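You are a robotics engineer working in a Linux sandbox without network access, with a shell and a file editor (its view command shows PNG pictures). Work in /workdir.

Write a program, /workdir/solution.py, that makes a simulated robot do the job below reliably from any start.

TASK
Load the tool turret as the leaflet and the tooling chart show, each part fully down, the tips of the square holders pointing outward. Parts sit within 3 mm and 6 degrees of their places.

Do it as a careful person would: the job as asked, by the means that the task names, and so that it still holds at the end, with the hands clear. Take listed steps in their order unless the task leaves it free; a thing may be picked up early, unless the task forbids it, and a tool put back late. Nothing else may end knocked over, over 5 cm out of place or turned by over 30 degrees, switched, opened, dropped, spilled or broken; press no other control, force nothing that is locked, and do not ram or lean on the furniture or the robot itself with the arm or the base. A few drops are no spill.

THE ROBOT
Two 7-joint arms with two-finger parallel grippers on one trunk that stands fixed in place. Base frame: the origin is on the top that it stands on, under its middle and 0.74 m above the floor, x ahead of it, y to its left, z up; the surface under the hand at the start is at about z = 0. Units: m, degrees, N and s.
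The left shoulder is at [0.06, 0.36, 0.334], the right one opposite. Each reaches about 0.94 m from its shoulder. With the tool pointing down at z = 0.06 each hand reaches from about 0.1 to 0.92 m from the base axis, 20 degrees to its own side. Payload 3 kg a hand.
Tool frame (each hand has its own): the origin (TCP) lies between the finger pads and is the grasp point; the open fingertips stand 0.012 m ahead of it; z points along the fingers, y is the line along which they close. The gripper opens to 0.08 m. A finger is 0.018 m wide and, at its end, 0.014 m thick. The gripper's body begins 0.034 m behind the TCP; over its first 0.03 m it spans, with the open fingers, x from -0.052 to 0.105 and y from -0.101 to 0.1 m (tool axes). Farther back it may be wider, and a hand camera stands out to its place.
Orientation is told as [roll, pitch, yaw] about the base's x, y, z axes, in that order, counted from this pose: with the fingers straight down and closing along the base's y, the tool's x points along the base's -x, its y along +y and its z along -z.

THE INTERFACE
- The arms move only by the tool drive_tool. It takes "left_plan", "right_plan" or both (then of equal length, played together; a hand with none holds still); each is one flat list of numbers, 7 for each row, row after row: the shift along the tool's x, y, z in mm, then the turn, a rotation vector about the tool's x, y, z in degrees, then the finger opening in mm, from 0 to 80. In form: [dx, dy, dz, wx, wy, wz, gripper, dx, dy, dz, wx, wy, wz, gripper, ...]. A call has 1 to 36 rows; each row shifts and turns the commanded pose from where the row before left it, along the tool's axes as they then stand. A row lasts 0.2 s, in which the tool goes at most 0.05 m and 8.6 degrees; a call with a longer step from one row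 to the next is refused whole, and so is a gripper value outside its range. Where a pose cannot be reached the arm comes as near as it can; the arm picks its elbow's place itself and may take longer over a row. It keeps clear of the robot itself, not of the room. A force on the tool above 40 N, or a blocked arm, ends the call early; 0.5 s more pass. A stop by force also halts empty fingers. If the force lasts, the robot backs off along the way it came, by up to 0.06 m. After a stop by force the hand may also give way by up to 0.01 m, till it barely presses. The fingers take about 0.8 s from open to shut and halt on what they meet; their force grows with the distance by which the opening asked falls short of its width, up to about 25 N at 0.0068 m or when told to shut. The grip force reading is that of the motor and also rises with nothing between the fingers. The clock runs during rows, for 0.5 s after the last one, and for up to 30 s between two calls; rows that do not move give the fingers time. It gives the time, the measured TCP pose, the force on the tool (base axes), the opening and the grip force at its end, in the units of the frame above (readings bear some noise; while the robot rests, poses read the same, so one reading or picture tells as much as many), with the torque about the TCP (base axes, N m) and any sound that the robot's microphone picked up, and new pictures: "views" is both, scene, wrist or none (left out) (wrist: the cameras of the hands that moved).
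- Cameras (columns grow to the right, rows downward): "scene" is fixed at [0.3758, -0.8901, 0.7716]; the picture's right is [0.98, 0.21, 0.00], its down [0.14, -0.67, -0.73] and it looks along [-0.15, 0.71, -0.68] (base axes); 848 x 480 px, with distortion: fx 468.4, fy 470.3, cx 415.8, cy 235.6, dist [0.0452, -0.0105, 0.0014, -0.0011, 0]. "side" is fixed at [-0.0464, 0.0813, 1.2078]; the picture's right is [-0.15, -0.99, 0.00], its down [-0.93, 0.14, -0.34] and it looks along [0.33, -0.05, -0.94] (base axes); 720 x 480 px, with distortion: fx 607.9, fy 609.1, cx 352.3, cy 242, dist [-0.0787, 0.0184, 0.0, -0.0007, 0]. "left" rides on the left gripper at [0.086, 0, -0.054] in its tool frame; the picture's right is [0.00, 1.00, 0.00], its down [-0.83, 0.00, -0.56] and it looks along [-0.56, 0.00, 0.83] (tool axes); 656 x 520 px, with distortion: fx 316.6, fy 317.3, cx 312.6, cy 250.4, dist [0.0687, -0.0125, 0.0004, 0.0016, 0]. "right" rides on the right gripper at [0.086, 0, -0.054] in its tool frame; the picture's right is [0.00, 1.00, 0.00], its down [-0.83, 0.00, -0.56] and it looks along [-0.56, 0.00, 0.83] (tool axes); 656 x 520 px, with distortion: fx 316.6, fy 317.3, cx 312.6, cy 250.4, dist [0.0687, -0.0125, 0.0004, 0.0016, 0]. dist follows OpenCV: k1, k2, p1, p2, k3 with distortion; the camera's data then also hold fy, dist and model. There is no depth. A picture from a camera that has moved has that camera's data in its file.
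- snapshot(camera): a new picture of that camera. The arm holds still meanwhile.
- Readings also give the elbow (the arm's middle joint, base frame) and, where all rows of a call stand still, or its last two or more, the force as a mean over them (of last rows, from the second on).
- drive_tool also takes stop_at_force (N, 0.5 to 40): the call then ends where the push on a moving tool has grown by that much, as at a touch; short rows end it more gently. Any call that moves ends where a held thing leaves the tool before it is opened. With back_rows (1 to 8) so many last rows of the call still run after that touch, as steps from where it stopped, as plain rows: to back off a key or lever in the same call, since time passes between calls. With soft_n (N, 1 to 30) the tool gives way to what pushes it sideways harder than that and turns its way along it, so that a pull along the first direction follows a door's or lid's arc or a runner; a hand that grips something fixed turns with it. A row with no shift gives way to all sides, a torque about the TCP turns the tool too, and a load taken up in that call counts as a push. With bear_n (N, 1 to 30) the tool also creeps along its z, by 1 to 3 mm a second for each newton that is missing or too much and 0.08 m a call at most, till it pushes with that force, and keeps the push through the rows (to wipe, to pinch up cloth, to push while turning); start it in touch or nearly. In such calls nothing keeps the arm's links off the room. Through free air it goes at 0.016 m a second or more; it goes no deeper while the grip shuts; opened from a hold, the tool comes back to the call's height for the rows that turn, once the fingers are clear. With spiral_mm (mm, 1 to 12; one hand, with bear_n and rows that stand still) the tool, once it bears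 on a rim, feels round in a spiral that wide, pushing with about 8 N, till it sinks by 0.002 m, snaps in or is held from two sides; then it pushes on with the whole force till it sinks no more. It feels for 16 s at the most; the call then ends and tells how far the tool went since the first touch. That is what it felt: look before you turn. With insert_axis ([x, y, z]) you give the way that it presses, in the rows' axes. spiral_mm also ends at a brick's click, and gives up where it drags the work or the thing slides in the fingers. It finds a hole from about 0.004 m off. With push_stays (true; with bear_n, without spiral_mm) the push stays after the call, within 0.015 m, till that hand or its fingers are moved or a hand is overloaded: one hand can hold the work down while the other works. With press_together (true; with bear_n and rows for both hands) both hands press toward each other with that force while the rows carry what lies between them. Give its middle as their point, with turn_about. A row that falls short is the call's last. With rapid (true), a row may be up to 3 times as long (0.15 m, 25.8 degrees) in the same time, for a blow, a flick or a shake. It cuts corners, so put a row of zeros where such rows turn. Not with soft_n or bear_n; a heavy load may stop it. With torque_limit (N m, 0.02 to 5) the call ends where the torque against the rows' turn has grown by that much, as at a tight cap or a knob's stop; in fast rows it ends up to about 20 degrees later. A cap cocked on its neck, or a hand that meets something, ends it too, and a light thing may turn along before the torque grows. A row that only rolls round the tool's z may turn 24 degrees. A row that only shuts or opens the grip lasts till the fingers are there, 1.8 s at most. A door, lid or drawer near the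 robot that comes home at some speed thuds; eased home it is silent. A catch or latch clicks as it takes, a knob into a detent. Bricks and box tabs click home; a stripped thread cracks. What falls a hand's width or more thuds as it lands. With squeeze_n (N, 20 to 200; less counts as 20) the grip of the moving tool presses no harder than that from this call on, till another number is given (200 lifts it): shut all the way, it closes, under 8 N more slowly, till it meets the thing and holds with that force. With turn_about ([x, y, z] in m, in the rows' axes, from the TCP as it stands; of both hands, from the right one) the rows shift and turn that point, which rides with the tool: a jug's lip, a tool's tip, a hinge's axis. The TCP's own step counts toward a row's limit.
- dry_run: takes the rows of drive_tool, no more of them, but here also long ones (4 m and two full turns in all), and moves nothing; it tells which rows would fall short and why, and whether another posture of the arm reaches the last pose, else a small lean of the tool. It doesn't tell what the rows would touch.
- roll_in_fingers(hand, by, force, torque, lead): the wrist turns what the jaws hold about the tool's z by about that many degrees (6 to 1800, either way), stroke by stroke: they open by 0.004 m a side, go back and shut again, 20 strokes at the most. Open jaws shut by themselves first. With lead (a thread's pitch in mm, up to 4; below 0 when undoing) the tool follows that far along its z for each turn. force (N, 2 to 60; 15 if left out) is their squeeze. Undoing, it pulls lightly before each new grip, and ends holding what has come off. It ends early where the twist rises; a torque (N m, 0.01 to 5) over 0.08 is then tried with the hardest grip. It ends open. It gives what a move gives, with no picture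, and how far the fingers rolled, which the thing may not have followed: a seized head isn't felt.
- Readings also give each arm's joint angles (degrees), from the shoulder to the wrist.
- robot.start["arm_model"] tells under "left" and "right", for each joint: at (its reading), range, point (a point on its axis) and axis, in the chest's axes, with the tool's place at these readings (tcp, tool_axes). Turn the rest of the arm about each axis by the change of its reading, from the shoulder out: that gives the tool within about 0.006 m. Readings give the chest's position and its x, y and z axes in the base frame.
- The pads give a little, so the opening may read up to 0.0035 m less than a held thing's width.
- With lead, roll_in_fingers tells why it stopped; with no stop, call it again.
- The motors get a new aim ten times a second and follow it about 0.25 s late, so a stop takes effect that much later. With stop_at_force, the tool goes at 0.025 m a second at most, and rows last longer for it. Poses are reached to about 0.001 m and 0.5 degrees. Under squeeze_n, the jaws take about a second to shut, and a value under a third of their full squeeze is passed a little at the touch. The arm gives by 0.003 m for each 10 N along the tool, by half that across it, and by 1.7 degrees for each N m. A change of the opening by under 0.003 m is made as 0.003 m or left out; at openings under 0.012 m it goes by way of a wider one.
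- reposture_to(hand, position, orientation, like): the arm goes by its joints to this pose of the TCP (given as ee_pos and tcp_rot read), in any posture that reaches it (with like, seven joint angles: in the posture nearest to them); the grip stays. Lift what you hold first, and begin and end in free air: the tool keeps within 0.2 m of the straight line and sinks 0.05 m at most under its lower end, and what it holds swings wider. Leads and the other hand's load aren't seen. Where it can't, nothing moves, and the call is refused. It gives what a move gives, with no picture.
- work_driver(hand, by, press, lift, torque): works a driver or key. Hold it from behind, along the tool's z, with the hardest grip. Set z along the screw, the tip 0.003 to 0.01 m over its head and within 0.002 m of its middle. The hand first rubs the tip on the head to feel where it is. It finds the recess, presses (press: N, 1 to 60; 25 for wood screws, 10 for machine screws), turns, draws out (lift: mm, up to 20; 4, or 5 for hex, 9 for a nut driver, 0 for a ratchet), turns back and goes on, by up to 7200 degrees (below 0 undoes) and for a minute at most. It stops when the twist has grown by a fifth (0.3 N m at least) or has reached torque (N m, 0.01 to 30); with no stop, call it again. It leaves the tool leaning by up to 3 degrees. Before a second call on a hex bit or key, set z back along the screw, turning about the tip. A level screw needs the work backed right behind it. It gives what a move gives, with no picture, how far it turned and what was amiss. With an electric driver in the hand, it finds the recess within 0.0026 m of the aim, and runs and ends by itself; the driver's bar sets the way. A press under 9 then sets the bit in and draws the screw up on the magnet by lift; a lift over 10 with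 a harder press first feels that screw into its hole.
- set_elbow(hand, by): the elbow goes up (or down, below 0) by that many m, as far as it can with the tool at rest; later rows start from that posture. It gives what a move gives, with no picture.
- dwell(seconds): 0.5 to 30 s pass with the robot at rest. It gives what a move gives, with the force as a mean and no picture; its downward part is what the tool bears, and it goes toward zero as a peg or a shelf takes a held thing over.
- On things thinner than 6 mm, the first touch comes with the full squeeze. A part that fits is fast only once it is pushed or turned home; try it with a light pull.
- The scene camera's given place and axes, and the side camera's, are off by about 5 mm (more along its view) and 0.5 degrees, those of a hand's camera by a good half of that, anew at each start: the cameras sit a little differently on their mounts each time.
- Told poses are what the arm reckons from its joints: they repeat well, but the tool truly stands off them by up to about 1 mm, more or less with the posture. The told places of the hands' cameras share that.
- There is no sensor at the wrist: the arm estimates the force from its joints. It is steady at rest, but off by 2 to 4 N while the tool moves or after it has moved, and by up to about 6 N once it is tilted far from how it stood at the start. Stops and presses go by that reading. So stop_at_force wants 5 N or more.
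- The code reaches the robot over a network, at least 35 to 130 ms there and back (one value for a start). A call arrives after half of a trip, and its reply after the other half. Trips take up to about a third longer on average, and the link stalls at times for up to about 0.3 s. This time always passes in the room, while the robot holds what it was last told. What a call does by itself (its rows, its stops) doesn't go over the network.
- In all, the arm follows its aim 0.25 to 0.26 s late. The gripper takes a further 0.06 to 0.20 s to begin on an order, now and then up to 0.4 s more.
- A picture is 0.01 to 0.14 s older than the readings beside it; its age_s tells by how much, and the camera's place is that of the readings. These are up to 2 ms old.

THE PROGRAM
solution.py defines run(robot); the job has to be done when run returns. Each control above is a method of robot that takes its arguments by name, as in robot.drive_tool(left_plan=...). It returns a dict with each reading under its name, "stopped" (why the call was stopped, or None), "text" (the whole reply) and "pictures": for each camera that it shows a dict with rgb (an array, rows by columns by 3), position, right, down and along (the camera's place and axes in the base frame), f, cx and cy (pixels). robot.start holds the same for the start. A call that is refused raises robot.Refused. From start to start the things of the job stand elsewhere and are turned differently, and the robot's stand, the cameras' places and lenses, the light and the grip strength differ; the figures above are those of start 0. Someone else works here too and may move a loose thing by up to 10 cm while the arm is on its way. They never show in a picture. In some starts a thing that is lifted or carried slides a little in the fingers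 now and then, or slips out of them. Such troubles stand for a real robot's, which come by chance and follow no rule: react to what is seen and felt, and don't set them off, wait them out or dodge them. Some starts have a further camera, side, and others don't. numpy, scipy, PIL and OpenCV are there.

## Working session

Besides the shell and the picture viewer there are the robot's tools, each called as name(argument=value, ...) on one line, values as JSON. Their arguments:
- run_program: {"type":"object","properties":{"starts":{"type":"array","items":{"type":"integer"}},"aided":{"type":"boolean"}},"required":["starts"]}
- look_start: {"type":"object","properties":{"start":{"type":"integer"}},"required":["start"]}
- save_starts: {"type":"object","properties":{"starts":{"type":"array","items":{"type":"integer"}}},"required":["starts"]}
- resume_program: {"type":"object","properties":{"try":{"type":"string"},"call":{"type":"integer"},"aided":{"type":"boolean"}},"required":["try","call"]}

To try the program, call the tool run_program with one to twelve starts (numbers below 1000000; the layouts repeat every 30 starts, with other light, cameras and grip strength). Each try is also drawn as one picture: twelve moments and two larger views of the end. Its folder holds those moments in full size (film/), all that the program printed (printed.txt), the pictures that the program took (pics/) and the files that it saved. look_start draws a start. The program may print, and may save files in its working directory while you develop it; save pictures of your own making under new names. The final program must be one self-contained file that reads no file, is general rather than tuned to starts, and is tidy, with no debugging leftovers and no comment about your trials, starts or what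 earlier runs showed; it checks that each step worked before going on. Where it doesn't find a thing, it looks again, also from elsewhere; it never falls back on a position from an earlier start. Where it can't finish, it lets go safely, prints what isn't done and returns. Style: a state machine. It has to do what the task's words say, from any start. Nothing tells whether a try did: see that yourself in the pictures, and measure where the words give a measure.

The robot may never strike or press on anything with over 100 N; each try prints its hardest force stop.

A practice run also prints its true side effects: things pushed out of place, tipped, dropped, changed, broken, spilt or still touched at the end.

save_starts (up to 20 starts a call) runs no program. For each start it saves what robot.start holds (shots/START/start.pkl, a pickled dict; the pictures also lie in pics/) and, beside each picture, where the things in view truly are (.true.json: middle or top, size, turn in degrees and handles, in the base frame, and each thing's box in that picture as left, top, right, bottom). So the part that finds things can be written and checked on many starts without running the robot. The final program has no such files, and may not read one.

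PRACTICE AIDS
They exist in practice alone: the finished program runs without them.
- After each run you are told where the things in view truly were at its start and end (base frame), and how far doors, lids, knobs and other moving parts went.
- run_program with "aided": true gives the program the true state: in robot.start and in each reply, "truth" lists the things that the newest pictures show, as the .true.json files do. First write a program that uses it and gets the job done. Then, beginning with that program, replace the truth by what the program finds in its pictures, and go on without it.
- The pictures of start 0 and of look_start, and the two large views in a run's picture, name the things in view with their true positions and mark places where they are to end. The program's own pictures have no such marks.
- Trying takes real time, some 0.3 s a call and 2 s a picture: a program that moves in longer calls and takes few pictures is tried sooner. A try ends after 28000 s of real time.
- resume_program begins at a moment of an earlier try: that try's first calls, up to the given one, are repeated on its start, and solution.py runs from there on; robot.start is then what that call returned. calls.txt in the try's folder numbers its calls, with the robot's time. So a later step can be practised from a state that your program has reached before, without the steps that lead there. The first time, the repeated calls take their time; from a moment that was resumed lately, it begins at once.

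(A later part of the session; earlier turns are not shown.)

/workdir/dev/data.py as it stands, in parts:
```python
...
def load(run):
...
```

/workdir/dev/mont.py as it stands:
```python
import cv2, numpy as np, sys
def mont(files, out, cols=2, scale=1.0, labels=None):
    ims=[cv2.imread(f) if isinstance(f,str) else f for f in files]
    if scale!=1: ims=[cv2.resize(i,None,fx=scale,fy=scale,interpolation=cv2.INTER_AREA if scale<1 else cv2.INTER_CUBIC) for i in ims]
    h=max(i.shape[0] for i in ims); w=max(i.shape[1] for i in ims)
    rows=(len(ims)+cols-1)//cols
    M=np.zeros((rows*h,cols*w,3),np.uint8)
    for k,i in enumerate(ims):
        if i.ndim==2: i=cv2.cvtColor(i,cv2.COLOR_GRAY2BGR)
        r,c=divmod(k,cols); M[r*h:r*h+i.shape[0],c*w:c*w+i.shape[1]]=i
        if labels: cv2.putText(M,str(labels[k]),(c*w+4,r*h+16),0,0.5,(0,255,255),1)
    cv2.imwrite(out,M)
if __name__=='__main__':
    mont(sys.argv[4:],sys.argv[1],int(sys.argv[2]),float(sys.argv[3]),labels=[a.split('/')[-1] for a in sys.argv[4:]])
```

```bash
cd /workdir && cat src/p5_scene.py
```

```text
# --------------------------------------------------------------------- what is on the bench

CELL = 0.005
GROUND = np.moveaxis(np.mgrid[-0.15:0.9:CELL, -1.0:1.0:CELL], 0, -1)


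class Verdict(namedtuple("Verdict", "gain support match edges")):
    """The area that a thing newly explains; the shares of its area that it does, and that have its colours;
    and the share of its outline that lies on edges."""

    @property
    def convincing(self):
        return self.support > 0.25 and self.match > 0.6 and self.edges > 0.28


def share_out(finds, wanted):
    """The things that suit the wanted kinds best, one of each find: {kind: (worth, thing)}."""
    worths = np.reshape([[find.get(kind, [0])[0] for kind in wanted] for find in finds], (len(finds), len(wanted)))
    return [finds[row][wanted[column]][1] for row, column in zip(*linear_sum_assignment(worths, maximize=True))
            if worths[row, column] > 0]


class Scene:
    """The things that are known, and the search for them in the views."""

    def __init__(self, arms):
        self.arms = arms
        self.things = [Thing(MAST)] + [Thing(FOOT, frame(arm.shoulder * (1, 1, 0))) for arm in arms]
        self.bench = None
        self.chance = np.random.default_rng(0)

    def all(self, *kinds):
        return [thing for thing in self.things if thing.kind in kinds]

    def without(self, *things):
        return [thing for thing in self.things if thing not in things]

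    def scenery(self, *ignored):
        return self.without(*ignored) + ([self.bench] if self.bench else [])

    def missing(self):
        return PARTS + FURNITURE - Counter(thing.kind for thing in self.things)

    def balance(self, views):
        """Takes each camera's white balance from the commonest colour on the bench before the robot."""
        places = at_height(np.mgrid[0.05:0.55:0.01, -0.45:0.45:0.01].reshape(2, -1).T, 0)
        for arm in self.arms:
            samples = []
            for view in (view for view in views if view.arm is arm):
                u, v = np.clip(view.project(places), 0, view.size - 1).astype(int).T
                samples.append(cv2.blur(view.rgb, (5, 5))[v, u][view.open[v, u]])
            samples = np.vstack(samples) + 1.0
            warmth = np.log(samples[:, 0] / samples[:, 2])
            counts, bounds = np.histogram(warmth, 100)
            commonest = bounds[ndimage.gaussian_filter1d(counts * 1.0, 1).argmax():][:2].mean()
            arm.white = np.median(samples[abs(warmth - commonest) < 0.07], 0) / BENCH_TINT
        for view in views:
            view.develop()

    def votes(self, views, colour, heights, blur):
        """For cells at these heights: how much of what is seen there has the colour, with no known cause."""
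        seen, agreed = np.zeros((2, len(heights), GROUND.size // 2), np.float32)
        for view in views:
            coarse = np.moveaxis(np.mgrid[0:view.size[0] + 4:4, 0:view.size[1] + 4:4], 0, -1)
            depth, expected = (values.reshape(coarse.shape[:2]) for values in view.expect(self.scenery(), coarse.reshape(-1, 2)))
            for layer, height in enumerate(heights):
                places = at_height(GROUND.reshape(-1, 2), height)
                pixels = view.project(places)
                shown = np.flatnonzero(view.flags_at(pixels))
                flags, cells = view.flags_at(pixels[shown]), tuple((pixels[shown] / 4 + 0.5).astype(int).T)
                clear = depth[cells] > view.depth(places[shown])
                news = (flags & expected[cells] == 0) | (self.bench is None)
                seen[layer, shown] += clear & (news | (expected[cells] != flag("any")))
                agreed[layer, shown] += clear & news & (flags & flag(colour) > 0)
        seen, agreed = ndimage.gaussian_filter(np.reshape([seen, agreed], (2, -1, *GROUND.shape[:2])), blur / CELL, axes=(2, 3))
        return agreed / (seen + 0.5)

    def find_bench(self, views):
        top = ndimage.binary_opening(self.votes(views, "bench", [0], CELL)[0] > 0.35, iterations=4)
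        labels = ndimage.label(top)[0]
        if not labels.any():
            raise Trouble("the bench is not to be seen")
        (x0, y0), (x1, y1) = np.percentile(GROUND[labels == np.bincount(labels[top]).argmax()], (0, 100), 0)
        self.bench = Thing(Kind("bench", [box(x0 + 0.015, x1 - 0.015, y0 + 0.015, y1 - 0.015, -0.001, 0, "bench")]))
        self.things.append(Thing(Kind("back wall", [box(x1, x1 + 0.1, y0, y1, 0, 0.9)])))

    def level(self, place):
        """The height of the bench, or of the turret or stand on it, under the place."""
        above = frame((*place[:2], 0.2), DOWN)
        return max([0] + [0.2 - float(paint(thing.kind.solids, inverse(thing.pose) @ above, np.float32(Z[:, None]))[0][0])
                          for thing in self.all(TURRET, HOLDER_STAND, TOOL_STAND)])

    def leads(self, kind, views):
        """The likeliest places for the key solid of a thing of that kind."""
        heights = [0.012, 0.028, 0.044, 0.06, 0.078] if kind in PARTS else [min(kind.length, DECK) - 0.002]
        blur = np.clip(kind.key.radius * 0.4, CELL * 0.6, 0.035)
        votes = self.votes(views, kind.key.colour.split()[0], heights, blur) * (self.bench.kind.key.sideways(GROUND) < 0)
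        best = votes.max(0)
        peaks = (best == ndimage.maximum_filter(best, int(3 * blur / CELL) + 3)) & (best > 0.18)
        places = np.c_[GROUND[peaks], np.array(heights)[votes.argmax(0)[peaks]]]
        return places[np.argsort(-best[peaks])[:12]]

    def evidence(self, kind, views, place, spread, ignored=(), fineness=1):
        grain = np.sqrt(kind.size * min(kind.key.radius, kind.size)) / 9 / fineness
        return Evidence(views, place, kind.size + spread, grain, self.scenery(*ignored), 5 if kind.size < 0.045 else 8)

    def guesses(self, kind, views, place):
        """Things of that kind near the place, one for each way to rest that the colours speak for."""
        spread = max(0.012, kind.size * 0.4)
        evidence = self.evidence(kind, views, place, spread + norm(kind.key.middle - kind.middle))
        level = self.level(place) if kind in PARTS else 0
        poses = []
        for axes in kind.rests:
            upright = abs(axes[2, 2]) > 0.99
            yaws = np.arange(1 if upright and kind.symmetric else 12) * np.pi / 6
            if kind in BOARDS:
                yaws = np.linspace(-0.5, 0.5, 12)
            ways = ON_THE_LEVEL * (1, 1, 1, 1, 1, 0.035 / kind.size)
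            poses.append(evidence.climb(kind, kind.resting(place[:2], turn(2, yaws) @ axes, level),
                                        ways[:2] if len(yaws) == 1 else ways, spread / 1.5, self.chance))
            if evidence.weigh(kind.solids, poses[0][None])[1][0] > 0.8:
                break
        gains, supports, _ = evidence.weigh(kind.solids, np.array(poses))
        things = [Thing(kind, pose) for pose, gain, support in zip(poses, gains, supports)
                  if gain > 0.5 * gains.max() and support > 0.2]
        for thing in things:
            if not kind.symmetric and thing.axis[2] > 0.99:
                self.choose_spin(thing, views)
        return things

    def choose_spin(self, thing, views):
        """Picks among the poses that a turn about its own axis makes look nearly the same."""
        count = {TURRET: 8, SQUARE: 4}.get(thing.kind, 1)
        poses = thing.pose @ spun(np.arange(count) * 2 * np.pi / count)
        evidence = self.evidence(thing.kind, views, thing.middle, 0.02, [thing], 3)
        thing.pose = poses[evidence.weigh(thing.kind.solids + thing.kind.faces, poses)[0].argmax()]

    def judge(self, thing, views, ways=ON_THE_LEVEL):
        """Fits the thing to its edges in the views, and tells how well they bear it out."""
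        views = self.evidence(thing.kind, views, thing.middle, 0.01, [thing]).views
        if not views:
            return Verdict(0, 0, 0, 0)
        edges = fit(thing, views, self.things, ways, 0.04 if thing.kind in BOARDS else 0.003 + 0.05 * thing.kind.size)
        evidence = self.evidence(thing.kind, views, thing.middle, 0.003, [thing], 1.5)
        return Verdict(*np.ravel(evidence.weigh(thing.kind.solids + thing.kind.faces, thing.pose[None])), edges)

    def overlaps(self, thing):
        points = apply(thing.pose, thing.kind.surface if thing.kind in PARTS else thing.kind.middle[None])
        return any((other.distance(points) < -0.004).mean() > 0.15 for other in self.without(thing))

    def search_furniture(self, views):
        for kinds in ([TURRET], BOARDS, [HOLDER_STAND], [TOOL_STAND]):
            self.search_at_rest(kinds, views)

    def search_parts(self, views):
        self.search_sockets(views)
        for kinds in ([ROUND, SQUARE], [STOP], [STOPPER], [SLEEVE], [DRILL], [BORING_BAR, REAMER]):
            self.search_at_rest(kinds, views)

    def search_at_rest(self, kinds, views):
        """Follows the leads for missing things that look alike, and shares them out among the kinds."""
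        wanted = [kind for kind in kinds for _ in range(self.missing()[kind])]
        kinds, known, finds = list(dict.fromkeys(wanted)), list(self.things), []
        for place in itertools.chain(*(self.leads(kind, views) for kind in kinds)):
            if len(finds) > len(wanted) + 1 or min(thing.distance(place[None])[0] for thing in self.things) < 0.003:
                continue
            near = self.evidence(kinds[0], views, place, 0.02).views
            find = {}
            for thing in itertools.chain(*(self.guesses(kind, near, place) for kind in kinds)):
                verdict = self.judge(thing, near)
                trace("lead", thing, verdict)
                worth = verdict.gain * verdict.edges ** 2 * (1.1 if thing.axis[2] > 0.99 else 1)
                if verdict.convincing and not self.overlaps(thing) and worth > find.get(thing.kind, [0])[0]:
                    find[thing.kind] = worth, thing
            if find:
                finds.append(find)
                self.things.append(max(find.values(), key=lambda option: option[0])[1])
        self.things[:] = known
        for thing in share_out(finds, wanted):
            self.things.append(thing)
            self.settle(thing, views)

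    def settle(self, thing, views):
        """Fits a thing at rest to its edges; a part is let lean where that fits clearly better."""
        level, rest = self.judge(thing, views), thing.pose
        evidence = self.evidence(thing.kind, views, thing.middle, 0.006, [thing], 1.5)
        if thing.kind not in PARTS or len(evidence.views) < 2:
            return level
        thing.pose = evidence.climb(thing.kind, rest[None], ANY_WAY * (1, 1, 1, 2, 2, 1), 0.002, self.chance)
        leaning = self.judge(thing, views, ANY_WAY)
        trace("settle", thing, level, leaning)
        if angle_between(thing.axis, rest[:3, 2]) > rad(5) and leaning.edges > level.edges + 0.04:
            return leaning
        thing.pose = rest
        return level

    def free_sockets(self, *kinds):
        for host in self.all(*kinds):
            for socket in host.kind.sockets:
                mouth = apply(host.pose, np.array([(socket.x, socket.y, socket.top - 0.003)]))
                if all(thing.distance(mouth)[0] > 0 for thing in self.without(host)):
                    yield host, socket

    def search_sockets(self, views):
        """Looks for missing tools in the holes of the tool stands."""
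        wanted = [kind for kind in (DRILL, REAMER, BORING_BAR) if self.missing()[kind]]
        finds = []
        for host, socket in self.free_sockets(TOOL_STAND):
            finds.append({})
            for thing in (Thing(kind, host.seat(socket, kind)) for kind in wanted if fits(kind, socket)):
                verdict = self.judge(thing, views, 0.3 * ON_THE_LEVEL)
                trace("socket", thing, verdict)
                if verdict.match > 0.5 and verdict.edges > 0.25:
                    finds[-1][thing.kind] = verdict.match * verdict.edges, thing
        self.things += share_out(finds, wanted)

    def calibrate(self, views):
        """Finds how each hand camera sits on its mount, from what the views show of turret and stands."""
        marks = self.all(TURRET, HOLDER_STAND, TOOL_STAND)
        scale = np.r_[[0.004] * 3, [0.008] * 3]
        for reach in (0.006, 0.005, 0.003, 0.002, 0.001):
            pairs = [(view, thing) for view in views for thing in marks
                     if view.depth(thing.middle) > 0.05 and view.flags_at(view.project(thing.middle))]
            edges = [Edges(view, thing, self.things, reach) for view, thing in pairs]
            mounts = [arm.mount for arm in self.arms]

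            def posed(parameters):
                for arm, mount, change in zip(self.arms, mounts, parameters[:12].reshape(2, 6)):
                    arm.mount = mount @ twist(change * scale)
                return {thing: moved(thing.pose, thing.kind.middle, 0.004 * change @ ON_THE_LEVEL)
                        for thing, change in zip(marks, parameters[12:].reshape(-1, 3))}

            def poses(parameters):
                new = posed(parameters)
                return [new[thing] for _, thing in pairs]

            for thing, pose in posed(adjust(edges, poses, 12 + 3 * len(marks))).items():
                thing.pose = pose

    def prop_boards(self, views):
        for board in self.all(*BOARDS):
            self.judge(board, views)
            self.things.append(Thing(prop(board.kind), board.pose))
```

```bash
cd /workdir && cat src/p6_motion.py src/p7_planning.py
```

```text
# ------------------------------------------------------------------------------------ motion

HOME = rad([-12, -33, -2, 146, -1, 67, -13])
PARK = rad([-65, -30, 0, 135, 0, 75, -13])
JOINT_WEIGHTS = np.array([1, 1, 0.8, 0.8, 0.4, 0.4, 0.25])
TRAVEL_GAP, LINK_GAP = 0.018, 0.012


class Trouble(Exception):
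    """A step did not go as planned."""


class Rig:
    """The robot, and the moves that keep it clear of the scene."""

    def __init__(self, robot):
        self.robot = robot
        self.arms = [Arm(name, robot.start) for name in ("left", "right")]
        self.scene = Scene(self.arms)

    def other(self, arm):
        return self.arms[arm is self.arms[0]]

    def command(self, control, **arguments):
        """Runs a control and tells why it was stopped, if it was."""
        reply = getattr(self.robot, control)(**arguments)
        for arm in self.arms:
            arm.read(reply)
        return reply["stopped"]

    def drive(self, arm, goal, step=0.03, **options):
        """Takes the tool straight to the goal, and tells why it was stopped, if it was."""
        offset = inverse(arm.pose) @ goal
        count = int(max(norm(offset[:3, 3]) / step, norm(rotvec(offset[:3, :3])) / rad(6))) + 1
        way = np.concatenate([arm.pose[None], between(arm.pose, goal, count)])
        steps = inverse(way[:-1]) @ way[1:]
        rows = np.c_[steps[:, :3, 3] * 1000, np.degrees(rotvec(steps[:, :3, :3])), np.full(count, arm.asked * 1000)]
        for first in range(0, count, 36):
            stopped = self.command("drive_tool", **{f"{arm.name}_plan": rows[first:first + 36].ravel().tolist()}, **options)
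            if stopped:
                return stopped
        return None

    def glide(self, arm, goal, step=0.03, **options):
        """A straight move that has to arrive."""
        stopped = self.drive(arm, goal, step, **options)
        if stopped or norm(arm.pose[:3, 3] - goal[:3, 3]) > 0.004:
            raise Trouble(f"the {arm.name} hand fell short ({stopped or 'out of reach'})")

    def set_fingers(self, arm, opening):
        arm.asked = min(opening, WIDEST)
        self.command("drive_tool", **{f"{arm.name}_plan": [0.0] * 6 + [arm.asked * 1000]})

    def link_room(self, arm, joints, things, other_joints):
        """By how much the links in each posture are farther from everything than they must be."""
        balls, others = arm.balls(joints), self.other(arm).balls(other_joints)
        apart = (norm(balls[:, 6:, None] - others) - BALL_RADII[6:, None] - BALL_RADII).min((1, 2))
        clear = clearance(things, balls[:, MOVING_LINKS], BALL_RADII[MOVING_LINKS], 0.08)
        return np.min([clear - LINK_GAP, apart - 0.02, arm.own_gap(balls) + 0.002], 0)

    def room(self, arm, joints):
        """The same for the whole arm, with its fingers and its load, when it travels."""
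        things = self.scene.things
        points = [BODY_POINTS, finger_points(round(arm.opening, 3))]
        if arm.load:
            points.append(apply(arm.load.pose, arm.load.kind.surface))
        clear = clearance(things, apply(arm.tool(joints), np.vstack(points)[::2]), enough=TRAVEL_GAP + 0.01)
        return np.minimum(clear - TRAVEL_GAP, self.link_room(arm, joints, things, self.other(arm).joints))

    def route(self, arm, goal, shunned):
        """Postures that lead to the goal on free straight joint moves: a lazily checked road map."""
        nodes = np.array([arm.joints, goal])
        least = np.minimum(self.room(arm, nodes) - 0.003, 0)
        verdicts = {}

        def free(i, j):
            if (i, j) not in verdicts:
                share = np.linspace(0, 1, int(norm((nodes[i] - nodes[j]) * JOINT_WEIGHTS) / 0.035) + 3)
                limit = sum(least[k] * np.clip(1 - abs(share - at) * len(share) / 6, 0, 1)
                            for k, at in ((i, 0), (j, 1)) if k < 2)
                way = nodes[i] + share[:, None] * (nodes[j] - nodes[i])
                verdicts[i, j] = (not any(norm(way - joints).min() < 0.1 for joints in shunned)
                                  and all((self.room(arm, way[k::3]) >= (limit + 0 * share)[k::3]).all() for k in range(3)))
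            return verdicts[i, j]

        raised = [arm.follow(joints, between(pose, shifted(pose, 0.18 * Z), 6))[1::2]
                  for joints, pose in zip(nodes, arm.tool(nodes))]
        fresh = np.vstack(raised + [HOME, PARK])
        for spread in (0.2, 0.3, 0.4, 0.5, 0.7):
            fresh = fresh[(arm.slack(fresh).min(1) > rad(3)) & (self.room(arm, fresh) > 0)]
            nodes = np.vstack([nodes, fresh])
            costs = norm((nodes[:, None] - nodes) * JOINT_WEIGHTS) + 0.3
            for _ in range(60):
                for (i, j), verdict in verdicts.items():
                    costs[i, j] = costs[j, i] = costs[i, j] * verdict
                before = dijkstra(costs, indices=1, return_predecessors=True)[1]
                path = [0]
                while before[path[-1]] >= 0:
                    path.append(before[path[-1]])
                if path[-1] != 1:
                    break
                if all(free(*sorted(pair)) for pair in zip(path, path[1:])):
                    return nodes[path[1:]]
            mix = self.scene.chance.dirichlet([0.5] * 3, 24) @ np.array([nodes[0], goal, HOME])
            fresh = mix + self.scene.chance.normal(0, spread, mix.shape)
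        arm.barred.append(goal)
        raise Trouble(f"no free way for the {arm.name} arm")

    def legs(self, arm, start, end):
        """Splits a joint move into legs on which the tool goes nearly straight."""
        places = arm.tool(np.linspace(start, end, 9))[:, :3, 3]
        bulge = norm(places - np.linspace(places[0], places[-1], 9)).max()
        sag = min(places[0, 2], places[-1, 2]) - places[:, 2].min()
        if bulge < 0.09 and sag < 0.025 and abs(end - start).max() < rad(110):
            return [end]
        return self.legs(arm, start, (start + end) / 2) + self.legs(arm, (start + end) / 2, end)

    def travel(self, arm, goal):
        """Takes the arm to a posture through free air."""
        shunned = []
        for _ in range(5):
            path = [arm.joints, *self.route(arm, goal, shunned)]
            for joints in [leg for pair in zip(path, path[1:]) for leg in self.legs(arm, *pair)]:
                if not self.hop(arm, joints):
                    shunned.append((arm.joints + joints) / 2)
                    break
                if abs(arm.joints - joints).max() > rad(20):
                    break
            else:
                return
        arm.barred.append(goal)
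        raise Trouble(f"the {arm.name} arm does not get to its posture")

    def hop(self, arm, joints):
        """One leg of a travel, by the joints or else straight; tells whether the robot took it."""
        pose = arm.tool(joints)
        angles = Rotation.from_matrix(pose[:3, :3] @ DOWN).as_euler("xyz", True)
        try:
            stopped = self.command("reposture_to", hand=arm.name, position=pose[:3, 3].tolist(),
                                   orientation=angles.tolist(), like=np.degrees(joints).tolist())
        except self.robot.Refused:
            way = arm.follow(arm.joints, between(arm.pose, pose, 24))
            if arm.slack(way).min() < rad(1) or self.room(arm, way).min() < -0.006:
                return False
            stopped = self.drive(arm, pose)
        if stopped:
            raise Trouble(f"the {arm.name} arm was stopped ({stopped})")
        return True

    def park(self, arm):
        if abs(arm.joints - PARK).max() > rad(20):
            self.travel(arm, PARK)


# ---------------------------------------------------------------------------------- planning

Grip = namedtuple("Grip", "cost pose width")              # pose: the tool in the part's frame
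Stance = namedtuple("Stance", "cost tool hover")          # hover: the joints with the tool risen
Plan = namedtuple("Plan", "cost arm part width pick goal")
RISE = 0.075
PLAY = 0.003                                              # the least gap between an open finger and its part
SPINS = spun(np.arange(24) * np.pi / 12)


@functools.cache
def grips(kind):
    """The ways to hold a part of that kind."""
    shape, found = Thing(kind), []
    for hold in kind.holds:
        offsets = {way * offset for offset in hold.offsets for way in (1, -1)}
        for height, offset, spin, tilt in itertools.product(hold.heights, offsets, hold.spins, rad(np.arange(-180, 180, 15))):
            pose = spun(rad(spin)) @ frame((offset, 0, height), turn(1, tilt) @ DOWN) @ frame(-PAD * Z)
            if (offset * np.sin(tilt) > -1e-6 and shape.distance(apply(pose, BODY_POINTS)).min() > 0.004
                    and shape.distance(apply(pose, finger_points(hold.width + 0.002))).min() > 0.0009):
                found.append(Grip(0.25 * hold.heights.index(height) + 80 * abs(offset), pose, hold.width))
    return found


def lean_cost(tools):
    return 1.5 * np.arccos(np.clip(-tools[..., 2, 2], -1, 1)) ** 2


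def holding(kind, poses, grip):
    """The tool poses with which the grip holds a part at any of these poses."""
    return (np.reshape(poses, (-1, 1, 4, 4)) @ (SPINS if kind.symmetric else SPINS[:1]) @ grip).reshape(-1, 4, 4)


def ranked(kind, *ends):
    """The grips worth trying for a part that has to be held at these poses, each after its least cost."""
    bounds = [(grip.cost + sum(lean_cost(holding(kind, poses, grip.pose)).min() for poses in ends), grip)
              for grip in grips(kind)]
    return sorted((pair for pair in bounds if pair[0] < 7), key=lambda pair: pair[0])


def hand_costs(tools, width, things):
    """The cost of coming down to each tool pose with the fingers just open; inf where there is no room."""
    costs = np.where(tools[:, 2, 2] < 0.05, lean_cost(tools), np.inf)
    for height, weight in ((0, 1), (0.02, 0), (RISE, 0.3)):
        for points, least, scale in ((finger_points(width + 2 * PLAY), 0.0012, 0.002), (BODY_POINTS, 0.006, 0.006)):
            free = np.isfinite(costs)
            gaps = clearance(things, apply(shifted(tools[free], height * Z), points), enough=least + 4 * scale) - least
            costs[free] += np.where(gaps > 0, 2 * weight * np.exp(-abs(gaps) / scale), np.inf)
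    return costs


def opening_for(tool, width, things):
    """The opening that shares the room fairly between the part and its neighbours."""
    for play in (0.008, 0.006, 0.0045):
        points = apply(shifted(tool, 0.004 * Z), finger_points(width + 2 * play))
        if clearance(things, points[None] + (0, 0, 0))[0] > 0.7 * play:
            return width + 2 * play
    return width + 2 * PLAY


class Planner:
    """Chooses arms, grips and postures for looking and for carrying."""

    def __init__(self, rig):
        self.rig, self.scene = rig, rig.scene

    def stance(self, arm, tools, costs, near, things, rise=RISE):
        """The cheapest free posture for one of the tool poses from which the tool can rise; or None."""
        free = np.flatnonzero(np.isfinite(costs))
        postures = [arm.postures(tool, 110 if len(free) < 8 else 50) for tool in tools[free]]
        which = np.repeat(free, [len(joints) for joints in postures])
        joints = np.vstack(postures + [np.zeros((0, 7))])

        def strain(joints):
            return (np.exp(-abs(arm.slack(joints)) / 0.12).sum(-1) + 0.12 * norm((joints - HOME) * JOINT_WEIGHTS)
                    + 0.07 * joints[..., 2] ** 2 + 0.05 * joints[..., 4] ** 2 + 0.1 * norm((joints - near) * JOINT_WEIGHTS))

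        order = np.argsort(costs[which] + 2 * strain(joints))
        for first in range(0, min(len(order), 600), 100):
            batch = order[first:first + 100]
            room = self.rig.link_room(arm, joints[batch], things, PARK)
            batch, room = batch[room > 0], room[room > 0]
            if not len(batch):
                continue
            way = arm.follow(joints[batch], [shifted(tools[which[batch]], z * Z) for z in np.linspace(0, rise, 4)])
            room = np.minimum(room, self.rig.link_room(arm, way[:, -1], things, PARK))
            swing = norm(np.diff(way, axis=1)).max(1)
            good = (room > 0) & (arm.slack(way).min((1, 2)) > rad(3)) & (swing < 0.22)
            for barred in arm.barred:
                good &= norm(way[:, -1] - barred) > 0.8
            totals = (costs[which[batch]] + strain(way[:, 0]) + strain(way[:, -1]) + np.exp(-abs(room) / 0.012)
                      + 10 * np.maximum(swing - 0.1, 0))
            if good.any():
                best = np.where(good, totals, np.inf).argmin()
                return Stance(totals[best], tools[which[batch[best]]], way[best, -1])
        return None

    def viewpoint(self, arm, tools):
        """A stance for the first of the tool poses, or one that costs clearly less; or None."""
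        tools = np.reshape(tools, (-1, 4, 4))
        free = clearance(self.scene.things, apply(tools, HAND_BALLS), HAND_RADII) > 0.015
        return self.stance(arm, tools, np.where(free, 0.02 * np.arange(len(tools)), np.inf), arm.joints, self.scene.things, 0)

    def picks(self, part, grip, things):
        """The stances, by arm, in which the part can be taken with the grip."""
        tools = holding(part.kind, part.pose, grip.pose)
        costs = hand_costs(tools, grip.width, things)
        stances = {arm: self.stance(arm, tools, costs, arm.joints, things) for arm in self.rig.arms}
        return {arm: stance for arm, stance in stances.items() if stance}

    def effort(self, part, things):
        """The cost of picking the part up among these things, unless it is plainly easy."""
        least = np.inf
        for bound, grip in ranked(part.kind, part.pose):
            if bound > least - 0.8 or least < 2:
                break
            least = min([least] + [grip.cost + stance.cost for stance in self.picks(part, grip, things).values()])
        return least

    def carry(self, part, goals):
        """The cheapest plan to take the part to the first of the goals that it can get to; or None.

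        Each goal is one or more poses that are equally good.
        """
        things, picks = self.scene.without(part), {}
        for goal in goals:
            best = None
            for bound, grip in ranked(part.kind, part.pose, goal):
                if best and bound > best.cost - 1.2:
                    break
                if id(grip) not in picks:
                    picks[id(grip)] = self.picks(part, grip, things)
                if not picks[id(grip)]:
                    continue
                tools = holding(part.kind, goal, grip.pose)
                costs = hand_costs(tools, grip.width, things)
                for arm, start in picks[id(grip)].items():
                    end = self.stance(arm, tools, costs, start.hover, things)
                    if end and (not best or grip.cost + start.cost + end.cost < best.cost):
                        best = Plan(grip.cost + start.cost + end.cost, arm, part, grip.width, start, goal)
            if best:
                return best
        return None

    def set_down(self, arm, goal):
        """The stance in which the arm's load is at the goal; or None."""
        tools = holding(arm.load.kind, goal, inverse(arm.load.pose))
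        return self.stance(arm, tools, hand_costs(tools, round(arm.opening, 3), self.scene.things), arm.joints, self.scene.things)

    def rests(self, part):
        """Goals where a part can be set aside in the open, from upright to as tilted as it is now."""
        kind = part.kind
        places = at_height(np.mgrid[0.16:0.56:0.02, -0.8:0.8:0.02].reshape(2, -1).T, 0.02)
        room = np.min([thing.distance(places) for thing in self.scene.without(part)]
                      + [-self.scene.bench.kind.key.sideways(places) - 0.05], 0)
        reach = np.min([abs(norm(places[:, :2] - arm.shoulder[:2]) - 0.42) for arm in self.rig.arms], 0)
        away = norm(places[:, :2] - part.middle[:2])
        merit = (np.minimum(room, 0.14) - 0.3 * np.maximum(reach - 0.08, 0) - 0.04 * away
                 + self.scene.chance.normal(0, 0.004, len(places)))
        merit[(room < kind.size + 0.01) | (away < 0.05)] = -np.inf
        spots = []
        while len(spots) < 5 and np.isfinite(merit.max()):
            spots.append(places[merit.argmax(), :2])
            merit[norm(places[:, :2] - spots[-1]) < 0.12] = -np.inf
        for axes in (axes for axes in kind.rests if axes[2, 2] > part.axis[2] - 0.1):
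            standing = abs(axes[2, 2]) > 0.99
            yaws = np.arange(1 if standing and kind.symmetric else 8) * np.pi / 4
            if not standing or kind.length < 10 * kind.shank.radius:
                yield from (kind.resting(spot, turn(2, yaws) @ axes) for spot in spots)
            if axes[2, 2] > 0.99:
                for host, socket in self.scene.free_sockets(HOLDER_STAND, TOOL_STAND):
                    if fits(kind, socket):
                        yield host.seat(socket, kind) @ spun(yaws)
```

```bash
cd /workdir && cat dev/x_survey.py dev/p1.py dev/build.py dev/fake.py dev/data.py dev/ed.py dev/all.sh; ls runs | head -50
```

```text
UNKNOWN = Kind("all that may stand on the bench", [box(0.17, 0.8, -1, 1, 0, 0.27), box(-0.1, 0.2, -1, 1, 0, 0.13), box(0.76, 0.9, -1, 1, 0, 0.9)])
# camera place x, y (right arm mirrored), z, yaw, dip
SURVEY = [(0.2, -0.03, 0.42, -20, 80), (0.22, 0.2, 0.42, -40, 88), (0.33, 0.08, 0.46, 0, 90), (0.44, 0.15, 0.5, 90, 88), (0.44, 0.58, 0.5, 90, 88), (0.34, 0.40, 0.46, 0, 90), (0.18, 0.6, 0.44, 35, 88), (0.30, 0.72, 0.44, 0, 88)]
def survey_pose(arm, x,y,z,yaw,dip):
    return looking(np.array([x,y*arm.side,z]),0,rad(yaw*arm.side),rad(dip))
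def run(robot):
    rig=Rig(robot)
    for arm in rig.arms:
        rig.glide(arm, shifted(arm.pose, Z*max(0.001,0.34-arm.pose[2,3])))
    planner=Planner(rig);rig.scene.things.append(Thing(UNKNOWN,np.eye(4)))
    rig.park(rig.arms[1])
    for arm in rig.arms:
        for v in SURVEY:
            f=planner.viewpoint(arm,survey_pose(arm,*v))
            if f is None: print('no posture',v); continue
            rig.travel(arm,f.hover); robot.snapshot(camera=arm.name)
        rig.park(arm)
"""Offline planner test on surveyed layouts."""
import sys,time,pickle;sys.path.insert(0,'/workdir/dev')
from build import source
from fake import Fake
def trace(*a): pass
exec(compile(source(upto=['p0','p1','p2','p3','p4','p5','p6','p7']),'sol','exec'))
np.set_printoptions(precision=3,suppress=True,linewidth=190)
KINDS={k.name:k for k in [*PARTS,*FURNITURE,MAST,FOOT]}
def setup(s):
    rig=Rig(Fake(s,globals()));sc=rig.scene;th,b,T,_=pickle.load(open(f'/workdir/dev/scenes/{s}.pkl','rb'))
    sc.things[:]=[Thing(KINDS[n],p) for n,p in th if n in KINDS]
    sc.things+=[Thing(prop(t.kind),t.pose) for t in sc.all(*BOARDS)]
    lo,hi=b.min(0),b.max(0);sc.bench=Thing(Kind('bench',[box(lo[0],hi[0],lo[1],hi[1],-0.001,0)]));sc.things.append(Thing(Kind('wall',[box(hi[0]+0.015,1,lo[1],hi[1],0,0.9)])))
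    for t in T:
        if t['name']=='blanking stopper' and t['tilt']>120:
            p=min(sc.all(STOPPER),key=lambda p:norm(p.middle-t['centre']));p.pose=p.pose@frame((0,0,0.044),turn(0,np.pi))
    for a in rig.arms: rig.robot._set(a.name,PARK);a.read(rig.robot.state)
    return rig,Planner(rig)
def deg(tool): return round(float(np.degrees(np.arccos(np.clip(-tool[2,2],-1,1)))))
def carry_out(rig,pl,plan,move):
    arm,part=plan.arm,plan.part
    if move: rig.park(rig.other(arm));arm.asked=plan.width+0.012;rig.set_fingers(arm,arm.asked);rig.travel(arm,plan.pick.hover);rig.glide(arm,plan.pick.tool)
    arm.opening=plan.width;rig.scene.things.remove(part);arm.load=Thing(part.kind,inverse(plan.pick.tool)@part.pose)
    if move: rig.set_fingers(arm,plan.width);rig.glide(arm,shifted(arm.pose,RISE*Z))
    else: arm.joints=plan.pick.hover
    end=pl.set_down(arm,plan.goal)
    if not end: raise Trouble('no set down')
    if move: rig.travel(arm,end.hover);rig.glide(arm,end.tool)
    part.pose=end.tool@arm.load.pose;arm.load=None;rig.scene.things.append(part)
    if move: rig.glide(arm,shifted(arm.pose,RISE*Z))
    return f"{part.kind.name[:3]}{arm.name[0].upper()}{deg(plan.pick.tool)}/{deg(end.tool)}:{plan.cost:.1f}" if plan.cost>4.5 or deg(end.tool)>35 else part.kind.name[:3]
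def solve(rig,pl,move=True):
    sc=rig.scene;placed={};out=[];tur=sc.all(TURRET)[0]
    def loose(*kinds): return sorted([p for p in sc.all(*kinds) if p not in placed.values()],key=lambda p:-round(p.axis[2],1))
    def do(plan,aside):
        for _ in range(1):
            try: o=carry_out(rig,pl,plan,move)
            except Trouble as e:
                if plan.arm.load: raise
                out.append(f'!{e}');return False
        out.append('['+o+f'>{round(np.degrees(np.arccos(np.clip(plan.part.axis[2],-1,1))))}]' if aside else o);return True
    for part in loose(*PARTS):
        last=max(i for i,j in enumerate(JOBS) if j[0] is part.kind)
        future=[p for p in list(loaded(tur,{}).values())[:max(last,4)]]
        if min(norm(p.middle-part.middle) for p in future)>0.2: continue
        later=pl.effort(part,sc.without(part)+future)
        if later>4 and pl.effort(part,sc.without(part))<later-1:
            plan=pl.carry(part,pl.rests(part))
            if plan: out.append(f'early{later:.1f}');do(plan,True)
    for step in STEPS:
        jobs=list(step)
        for _ in range(12):
            if not jobs: break
            plan=None
            for job in jobs:
                for part in loose(job[0]):
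                    plan=pl.carry(part,[loaded(tur,placed)[job].pose])
                    if plan: break
                if plan: break
            if plan:
                if do(plan,False): placed[job]=plan.part;jobs.remove(job)
                continue
            for part in loose(*[j[0] for j in jobs]):
                plan=pl.carry(part,pl.rests(part))
                if plan: break
            if not plan: return out+[f'STUCK {[(p.kind.name,p.middle,round(p.axis[2],2)) for p in loose(*[j[0] for j in jobs])]} {[j[1] for j in jobs]}']
            do(plan,True)
        else: return out+['LOOP']
    return out
if __name__=='__main__':
    for s in sys.argv[1:]:
        s=int(s.split('start')[-1])%30;t=time.time();rig,pl=setup(s)
        try: out=solve(rig,pl)
        except Trouble as e: out=['TROUBLE',e]
        print(s,f'{time.time()-t:.0f}s',len(rig.robot.calls),*out,flush=True)
import sys,glob
def source(extra=None, upto=None):
    fs=sorted(glob.glob('/workdir/src/p*.py'))
    if upto: fs=[f for f in fs if any(u in f for u in upto)]
    s=''.join(open(f).read() for f in fs)
    return s+(open(extra).read() if extra else '')
HOOK='''

_run = run
def run(robot):
    import sys; sys.path.insert(0,'/workdir/dev')
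    from hook import Rec
    r=Rec(robot)
    try: _run(r)
    finally: r.save()
'''
if __name__=='__main__':
    a=sys.argv[1:]
    s=source(a[1] if len(a)>1 else None)
    if a and a[0]=='dev': s+=HOOK
    open('/workdir/solution.py','w').write(s); print(len(s.splitlines()),'lines')
"""Kinematic stand-in for the robot, for planner tests."""
import pickle, numpy as np
class Fake:
    class Refused(Exception): pass
    def __init__(s,S,G):
        s.G=G; s.start=pickle.load(open(f'/workdir/shots/{S}/start.pkl','rb')); s.state={k:v for k,v in s.start.items() if k!='pictures'}
        s.arms={h:G['Arm'](h,s.start) for h in('left','right')}; s.calls=[]
    def _set(s,h,q):
        G=s.G;a=s.arms[h];T=a.tool(q);s.state[h+'_joint angles']=np.degrees(q);s.state[h+'_ee_pos']=T[:3,3]
        s.state[h+'_tcp_rot']=G['Rotation'].from_matrix(T[:3,:3]@G['DOWN']).as_euler('xyz',True);a.read(s.state);return dict(s.state,stopped=None)
    def reposture_to(s,hand,position,orientation,like):
        s.calls.append(('post',hand,np.round(like).astype(int)));return s._set(hand,np.radians(like))
    def drive_tool(s,left_plan=None,right_plan=None,**kw):
        h='left' if left_plan else 'right';rows=np.reshape(left_plan or right_plan,(-1,7));a=s.arms[h];T=a.pose;P=[]
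        for r in rows: T=T@s.G['twist'](np.r_[r[:3]/1000,np.radians(r[3:6])]);P.append(T)
        s.state[h+'_width']=rows[-1,6]/1000;s.calls.append(('drive',h,len(rows)));return s._set(h,a.follow(a.joints,P)[-1])
    def snapshot(s,camera): s.calls.append(('snap',camera))
"""Load recorded runs as lists of (hand, picture, readings)."""
import pickle,glob,json,os,cv2,numpy as np
def load(run):
    run=run if run.startswith('/') else '/workdir/runs/'+run
    L=pickle.load(open(run+'/rec.pkl','rb'))
    files=[f for f in sorted(glob.glob(run+'/pics/*.png'),key=lambda f:int(os.path.basename(f).split('_')[0])) if not os.path.basename(f).startswith('000_')]
    out=[];last=L[0][2];truth={};k=0
    def note(r):
        for t in r.get('truth') or []: truth[(t['name'],tuple(np.round(t['centre'],2)))]=t
    note(last)
    for n,kw,r,t,dt in L[1:]:
        if isinstance(r,str): continue
        if n=='snapshot':
            h=kw['camera'];p=dict(r['pictures'][h]);p['rgb']=cv2.imread(files[k])[:,:,::-1].copy();k+=1
            out.append((h,p,last,r.get('truth')));note(r)
        else: last=r
    return L[0][2],out,list(truth.values())
SURV=[os.path.basename(f) for p in ('008','009','010') for f in sorted(glob.glob(f'/workdir/runs/{p}_*'))]
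def sub(f,*pairs):
    f='/workdir/src/'+f if not f.startswith('/') else f
    s=open(f).read()
    for a,b in pairs:
        assert s.count(a)==1,(f,s.count(a),a)
        s=s.replace(a,b)
    open(f,'w').write(s)
def block(f,start,end,new):
    """replace from the text start up to (not including) the text end"""
    f='/workdir/src/'+f if not f.startswith('/') else f
    s=open(f).read();assert s.count(start)==1,(s.count(start),start)
    a=s.index(start);b=s.index(end,a+len(start)) if end else len(s)
    open(f,'w').write(s[:a]+new+s[b:])
#!/bin/bash
# run a script over all surveys on two processes
cd /workdir/dev; export OMP_NUM_THREADS=1 OPENBLAS_NUM_THREADS=1
R=($(python -c "from data import SURV;print(*SURV)")); n=$(( ${#R[@]} / 2 ))
python $1 ${R[@]:0:$n} > /tmp/a.txt 2>&1 & python $1 ${R[@]:$n} > /tmp/b.txt 2>&1; wait; cat /tmp/a.txt /tmp/b.txt
002_start1
004_start0
005_start0
006_start0
007_start15
007_start3
008_start1
008_start13
008_start15
008_start22
008_start23
008_start25
008_start27
008_start28
008_start3
008_start4
008_start7
008_start8
009_start10
009_start11
009_start12
009_start14
009_start2
009_start30
009_start5
009_start6
009_start9
010_start16
010_start17
010_start18
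010_start19
010_start20
010_start21
010_start24
010_start26
010_start29
```

View /workdir/start0/pics/000_scene.png

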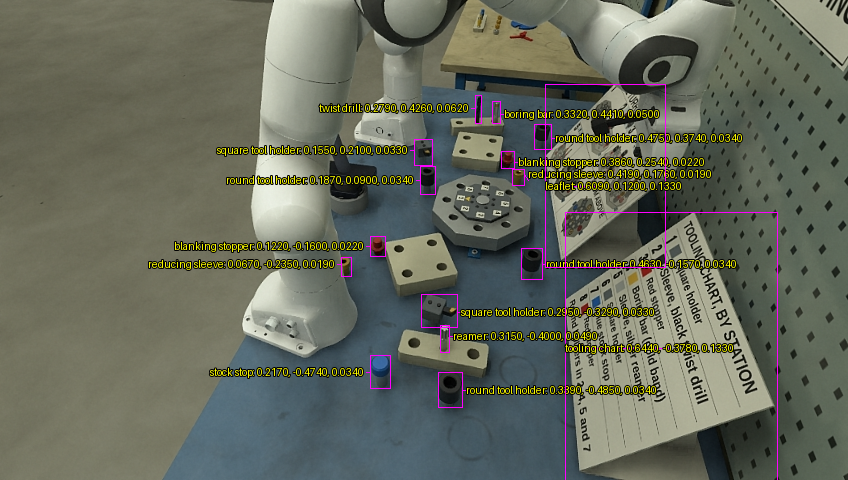

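```bash
cd /workdir && cat dev/hook.py; cat dev/v1.py; ls runs/010_start16 runs/010_start16/pics | head -60; python - <<'E'
import pickle
L=pickle.load(open('/workdir/runs/010_start16/rec.pkl','rb'))
print(L[0][2].keys())
for t in L[0][2]['truth'][:30]: print({k:v for k,v in t.items() if k!='box'})
E
```

```text
"""Recorder proxy for development runs."""
import pickle, time, numpy as np
class Rec:
    def __init__(s,robot):
        s._r=robot; s.start=robot.start; s.Refused=robot.Refused; s.log=[('start',{},s._slim(robot.start),0,0)]; s.n=0; s.t0=time.time()
    def _slim(s,r):
        r=dict(r)
        if 'pictures' in r: r['pictures']={c:{k:v for k,v in p.items() if k!='rgb'} for c,p in r['pictures'].items()}
        return r
    def __getattr__(s,name):
        f=getattr(s._r,name)
        def call(**kw):
            t=time.time()
            try: r=f(**kw)
            except s.Refused as e:
                s.log.append((name,kw,str(e),t-s.t0,time.time()-t)); raise
            s.log.append((name,kw,s._slim(r),t-s.t0,time.time()-t)); return r
        return call
    def save(s): pickle.dump(s.log,open('rec.pkl','wb'))
import sys,time;sys.path.insert(0,'/workdir/dev')
from build import source
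from data import *
from mont import mont
VERB=False
LOG=[]
def trace(*a):
    a=[(x.kind.name,x.middle,round(float(x.axis[2]),2)) if isinstance(x,Thing) else np.array(x)*(1e4,1,1,1) if isinstance(x,Verdict) else x for x in a];LOG.append(a)
    if VERB: print(*a)
exec(compile(source(),'sol','exec'))
np.set_printoptions(precision=3,suppress=True,linewidth=190)
NM={'round tool holder':ROUND,'square tool holder':SQUARE,'blanking stopper':STOPPER,'reducing sleeve':SLEEVE,'stock stop':STOP,'holder stand':HOLDER_STAND,'twist drill':DRILL,'reamer':REAMER,'boring bar':BORING_BAR,'leaflet':LEAFLET,'tooling chart':CHART,'tool stand':TOOL_STAND}
def views_of(run):
    st,V,T=load(run);arms=[Arm(h,st) for h in('left','right')];out=[]
    for h,p,rd,_ in V:
        for a in arms: a.read(rd)
        i=int(h=='right');out.append(View(arms[i],arms[1-i],p))
    return arms,out,T
def draw(view,things,z=1):
    im=cv2.resize(view.rgb[:,:,::-1],None,fx=z,fy=z,interpolation=cv2.INTER_CUBIC);im=np.ascontiguousarray(im);im[cv2.resize(view.open*1,None,fx=z,fy=z,interpolation=0)==0]//=2
    for t in things:
        p,n,c=view.outline(t,things)
        for u,v in ((view.project(apply(t.pose,p))+0.5)*z).astype(int): im[v,u]=(0,255,0) if t.kind in PARTS else (255,0,255)
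    return im
def compare(sc,T,show=False):
    bad=[];E=[]
    for t in T:
        k=NM.get(t['name'])
        if not k: continue
        c=np.array(t['centre']);L=sc.all(k)
        if not L: bad.append(('missing',k.name,c));continue
        def mid(th): return th.middle if k in BOARDS else apply(th.pose,((k.vertices.min(0)+k.vertices.max(0))/2)[None])[0]
        th=min(L,key=lambda th:norm(mid(th)-c));e=(mid(th)-c)*1000;tilt=np.degrees(np.arccos(np.clip(th.axis[2],-1,1)))
        yaw=np.degrees(np.arctan2(th.pose[1,0],th.pose[0,0]));dy=0
        if k is SQUARE and t['tilt']<3: dy=(yaw-t['yaw']+180)%360-180
        if k in FURNITURE: m={HOLDER_STAND:90,TOOL_STAND:180}.get(k,360);dy=(yaw-t['yaw']-90+m/2)%m-m/2
        if k in PARTS: E.append(norm(e))
        if show or norm(e)>(2.5 if k not in(LEAFLET,CHART) else 6) or abs(tilt-t['tilt'])>4 or abs(dy)>3: bad.append((k.name,c,'err',np.round(e,1),'tilt',round(tilt),t['tilt'],'dyaw',round(dy,1)))
    print('median err %.1f'%np.median(E),{k.name:n for k,n in sc.missing().items()})
    for b in bad: print('    ',*b)
def survey(run):
    t0=time.time();arms,V,T=views_of(run);sc=Scene(arms);sc.balance(V);t1=time.time();sc.find_bench(V)
    sc.search_furniture(V);sc.calibrate(V);sc.prop_boards(V);t2=time.time();sc.search_parts(V);t3=time.time()
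    print(run,'t %.1f %.1f %.1f'%(t1-t0,t2-t1,t3-t2),'turret',*[(t.pose[:2,3],round(float(np.degrees(np.arctan2(t.pose[1,0],t.pose[0,0]))),1)) for t in sc.all(TURRET)],end=' ')
    return sc,V,T
if __name__=='__main__':
    VERB=len(sys.argv)==2
    for run in sys.argv[1:] or SURV:
        sc,V,T=survey(run);compare(sc,T)
        pickle.dump(([(t.kind.name,t.pose) for t in sc.things],sc.bench.kind.vertices,T,list(LOG)),open(f'/workdir/dev/scenes/{int(run.split("start")[1])%30}.pkl','wb'))
        LOG.clear()
        if VERB: mont([draw(V[i],sc.things) for i in (1,2,3,10,11,12)],'/workdir/view/a.png',3)
runs/010_start16:
calls.txt
film
film.png
pics
printed.txt
rec.pkl
solution.py

runs/010_start16/pics:
000_left.json
000_left.png
000_right.json
000_right.png
000_scene.json
000_scene.png
000_side.json
000_side.png
006_left.json
006_left.png
008_left.json
008_left.png
010_left.json
010_left.png
013_left.json
013_left.png
015_left.json
015_left.png
018_left.json
018_left.png
020_left.json
020_left.png
022_left.json
022_left.png
027_right.json
027_right.png
030_right.json
030_right.png
032_right.json
032_right.png
034_right.json
034_right.png
037_right.json
037_right.png
039_right.json
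039_right.png
042_right.json
042_right.png
044_right.json
044_right.png
dict_keys(['stopped', 'text', 'clock', 'left_ee_pos', 'left_tcp_rot', 'left_force', 'left_wrist_torque', 'left_width', 'left_finger_force', 'left_joint angles', 'left_elbow', 'right_ee_pos', 'right_tcp_rot', 'right_force', 'right_wrist_torque', 'right_width', 'right_finger_force', 'right_joint angles', 'right_elbow', 'chest position', 'chest axes', 'truth', 'pictures', 'arm_model'])
{'name': 'round tool holder', 'centre': [0.492, 0.207, 0.034], 'size': [0.039, 0.039, 0.068], 'yaw': -90.0, 'tilt': 0, 'foot_top_z': [0.0, 0.068]}
{'name': 'round tool holder', 'centre': [0.278, 0.034, 0.034], 'size': [0.039, 0.039, 0.068], 'yaw': 52.0, 'tilt': 0, 'foot_top_z': [0.0, 0.068]}
{'name': 'round tool holder', 'centre': [0.41, -0.313, 0.034], 'size': [0.039, 0.039, 0.068], 'yaw': -92.0, 'tilt': 0, 'foot_top_z': [0.0, 0.068]}
{'name': 'round tool holder', 'centre': [0.188, -0.094, 0.034], 'size': [0.039, 0.039, 0.068], 'yaw': 66.0, 'tilt': 0, 'foot_top_z': [0.0, 0.068]}
{'name': 'square tool holder', 'centre': [0.323, 0.418, 0.033], 'size': [0.064, 0.04, 0.065], 'yaw': -72.0, 'tilt': 0, 'foot_top_z': [0.0, 0.065]}
{'name': 'square tool holder', 'centre': [0.127, -0.201, 0.033], 'size': [0.064, 0.04, 0.065], 'yaw': 147.0, 'tilt': 0, 'foot_top_z': [0.0, 0.065]}
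{'name': 'blanking stopper', 'centre': [0.176, 0.069, 0.022], 'size': [0.034, 0.034, 0.044], 'yaw': -57.0, 'tilt': 0, 'foot_top_z': [0.0, 0.044]}
{'name': 'blanking stopper', 'centre': [0.204, -0.011, 0.022], 'size': [0.034, 0.034, 0.044], 'yaw': 24.0, 'tilt': 0, 'foot_top_z': [0.0, 0.044]}
{'name': 'reducing sleeve', 'centre': [0.101, 0.236, 0.019], 'size': [0.028, 0.028, 0.038], 'yaw': 35.0, 'tilt': 0, 'foot_top_z': [0.0, 0.038]}
{'name': 'twist drill', 'centre': [0.335, 0.288, 0.062], 'size': [0.012, 0.012, 0.116], 'yaw': -88.0, 'tilt': 0, 'foot_top_z': [0.004, 0.12]}
{'name': 'reamer', 'centre': [0.376, -0.53, 0.049], 'size': [0.013, 0.013, 0.09], 'yaw': -56.0, 'tilt': 0, 'foot_top_z': [0.004, 0.094]}
{'name': 'boring bar', 'centre': [0.39, 0.29, 0.05], 'size': [0.02, 0.02, 0.092], 'yaw': -88.0, 'tilt': 0, 'foot_top_z': [0.004, 0.096]}
{'name': 'stock stop', 'centre': [0.266, -0.22, 0.034], 'size': [0.032, 0.032, 0.068], 'yaw': 96.0, 'tilt': 0, 'foot_top_z': [0.0, 0.068]}
{'name': 'tooling chart', 'centre': [0.652, -0.535, 0.133], 'size': [0.34, 0.193, 0.265], 'yaw': -87.0, 'tilt': 0, 'foot_top_z': [0.0, 0.265]}
{'name': 'tool stand', 'centre': [0.376, -0.53, 0.016], 'size': [0.052, 0.162, 0.032], 'yaw': -56.0, 'tilt': 0, 'foot_top_z': [0.0, 0.032]}
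{'name': 'leaflet', 'centre': [0.637, -0.068, 0.133], 'size': [0.42, 0.193, 0.265], 'yaw': -95.0, 'tilt': 0, 'foot_top_z': [0.0, 0.265]}
```

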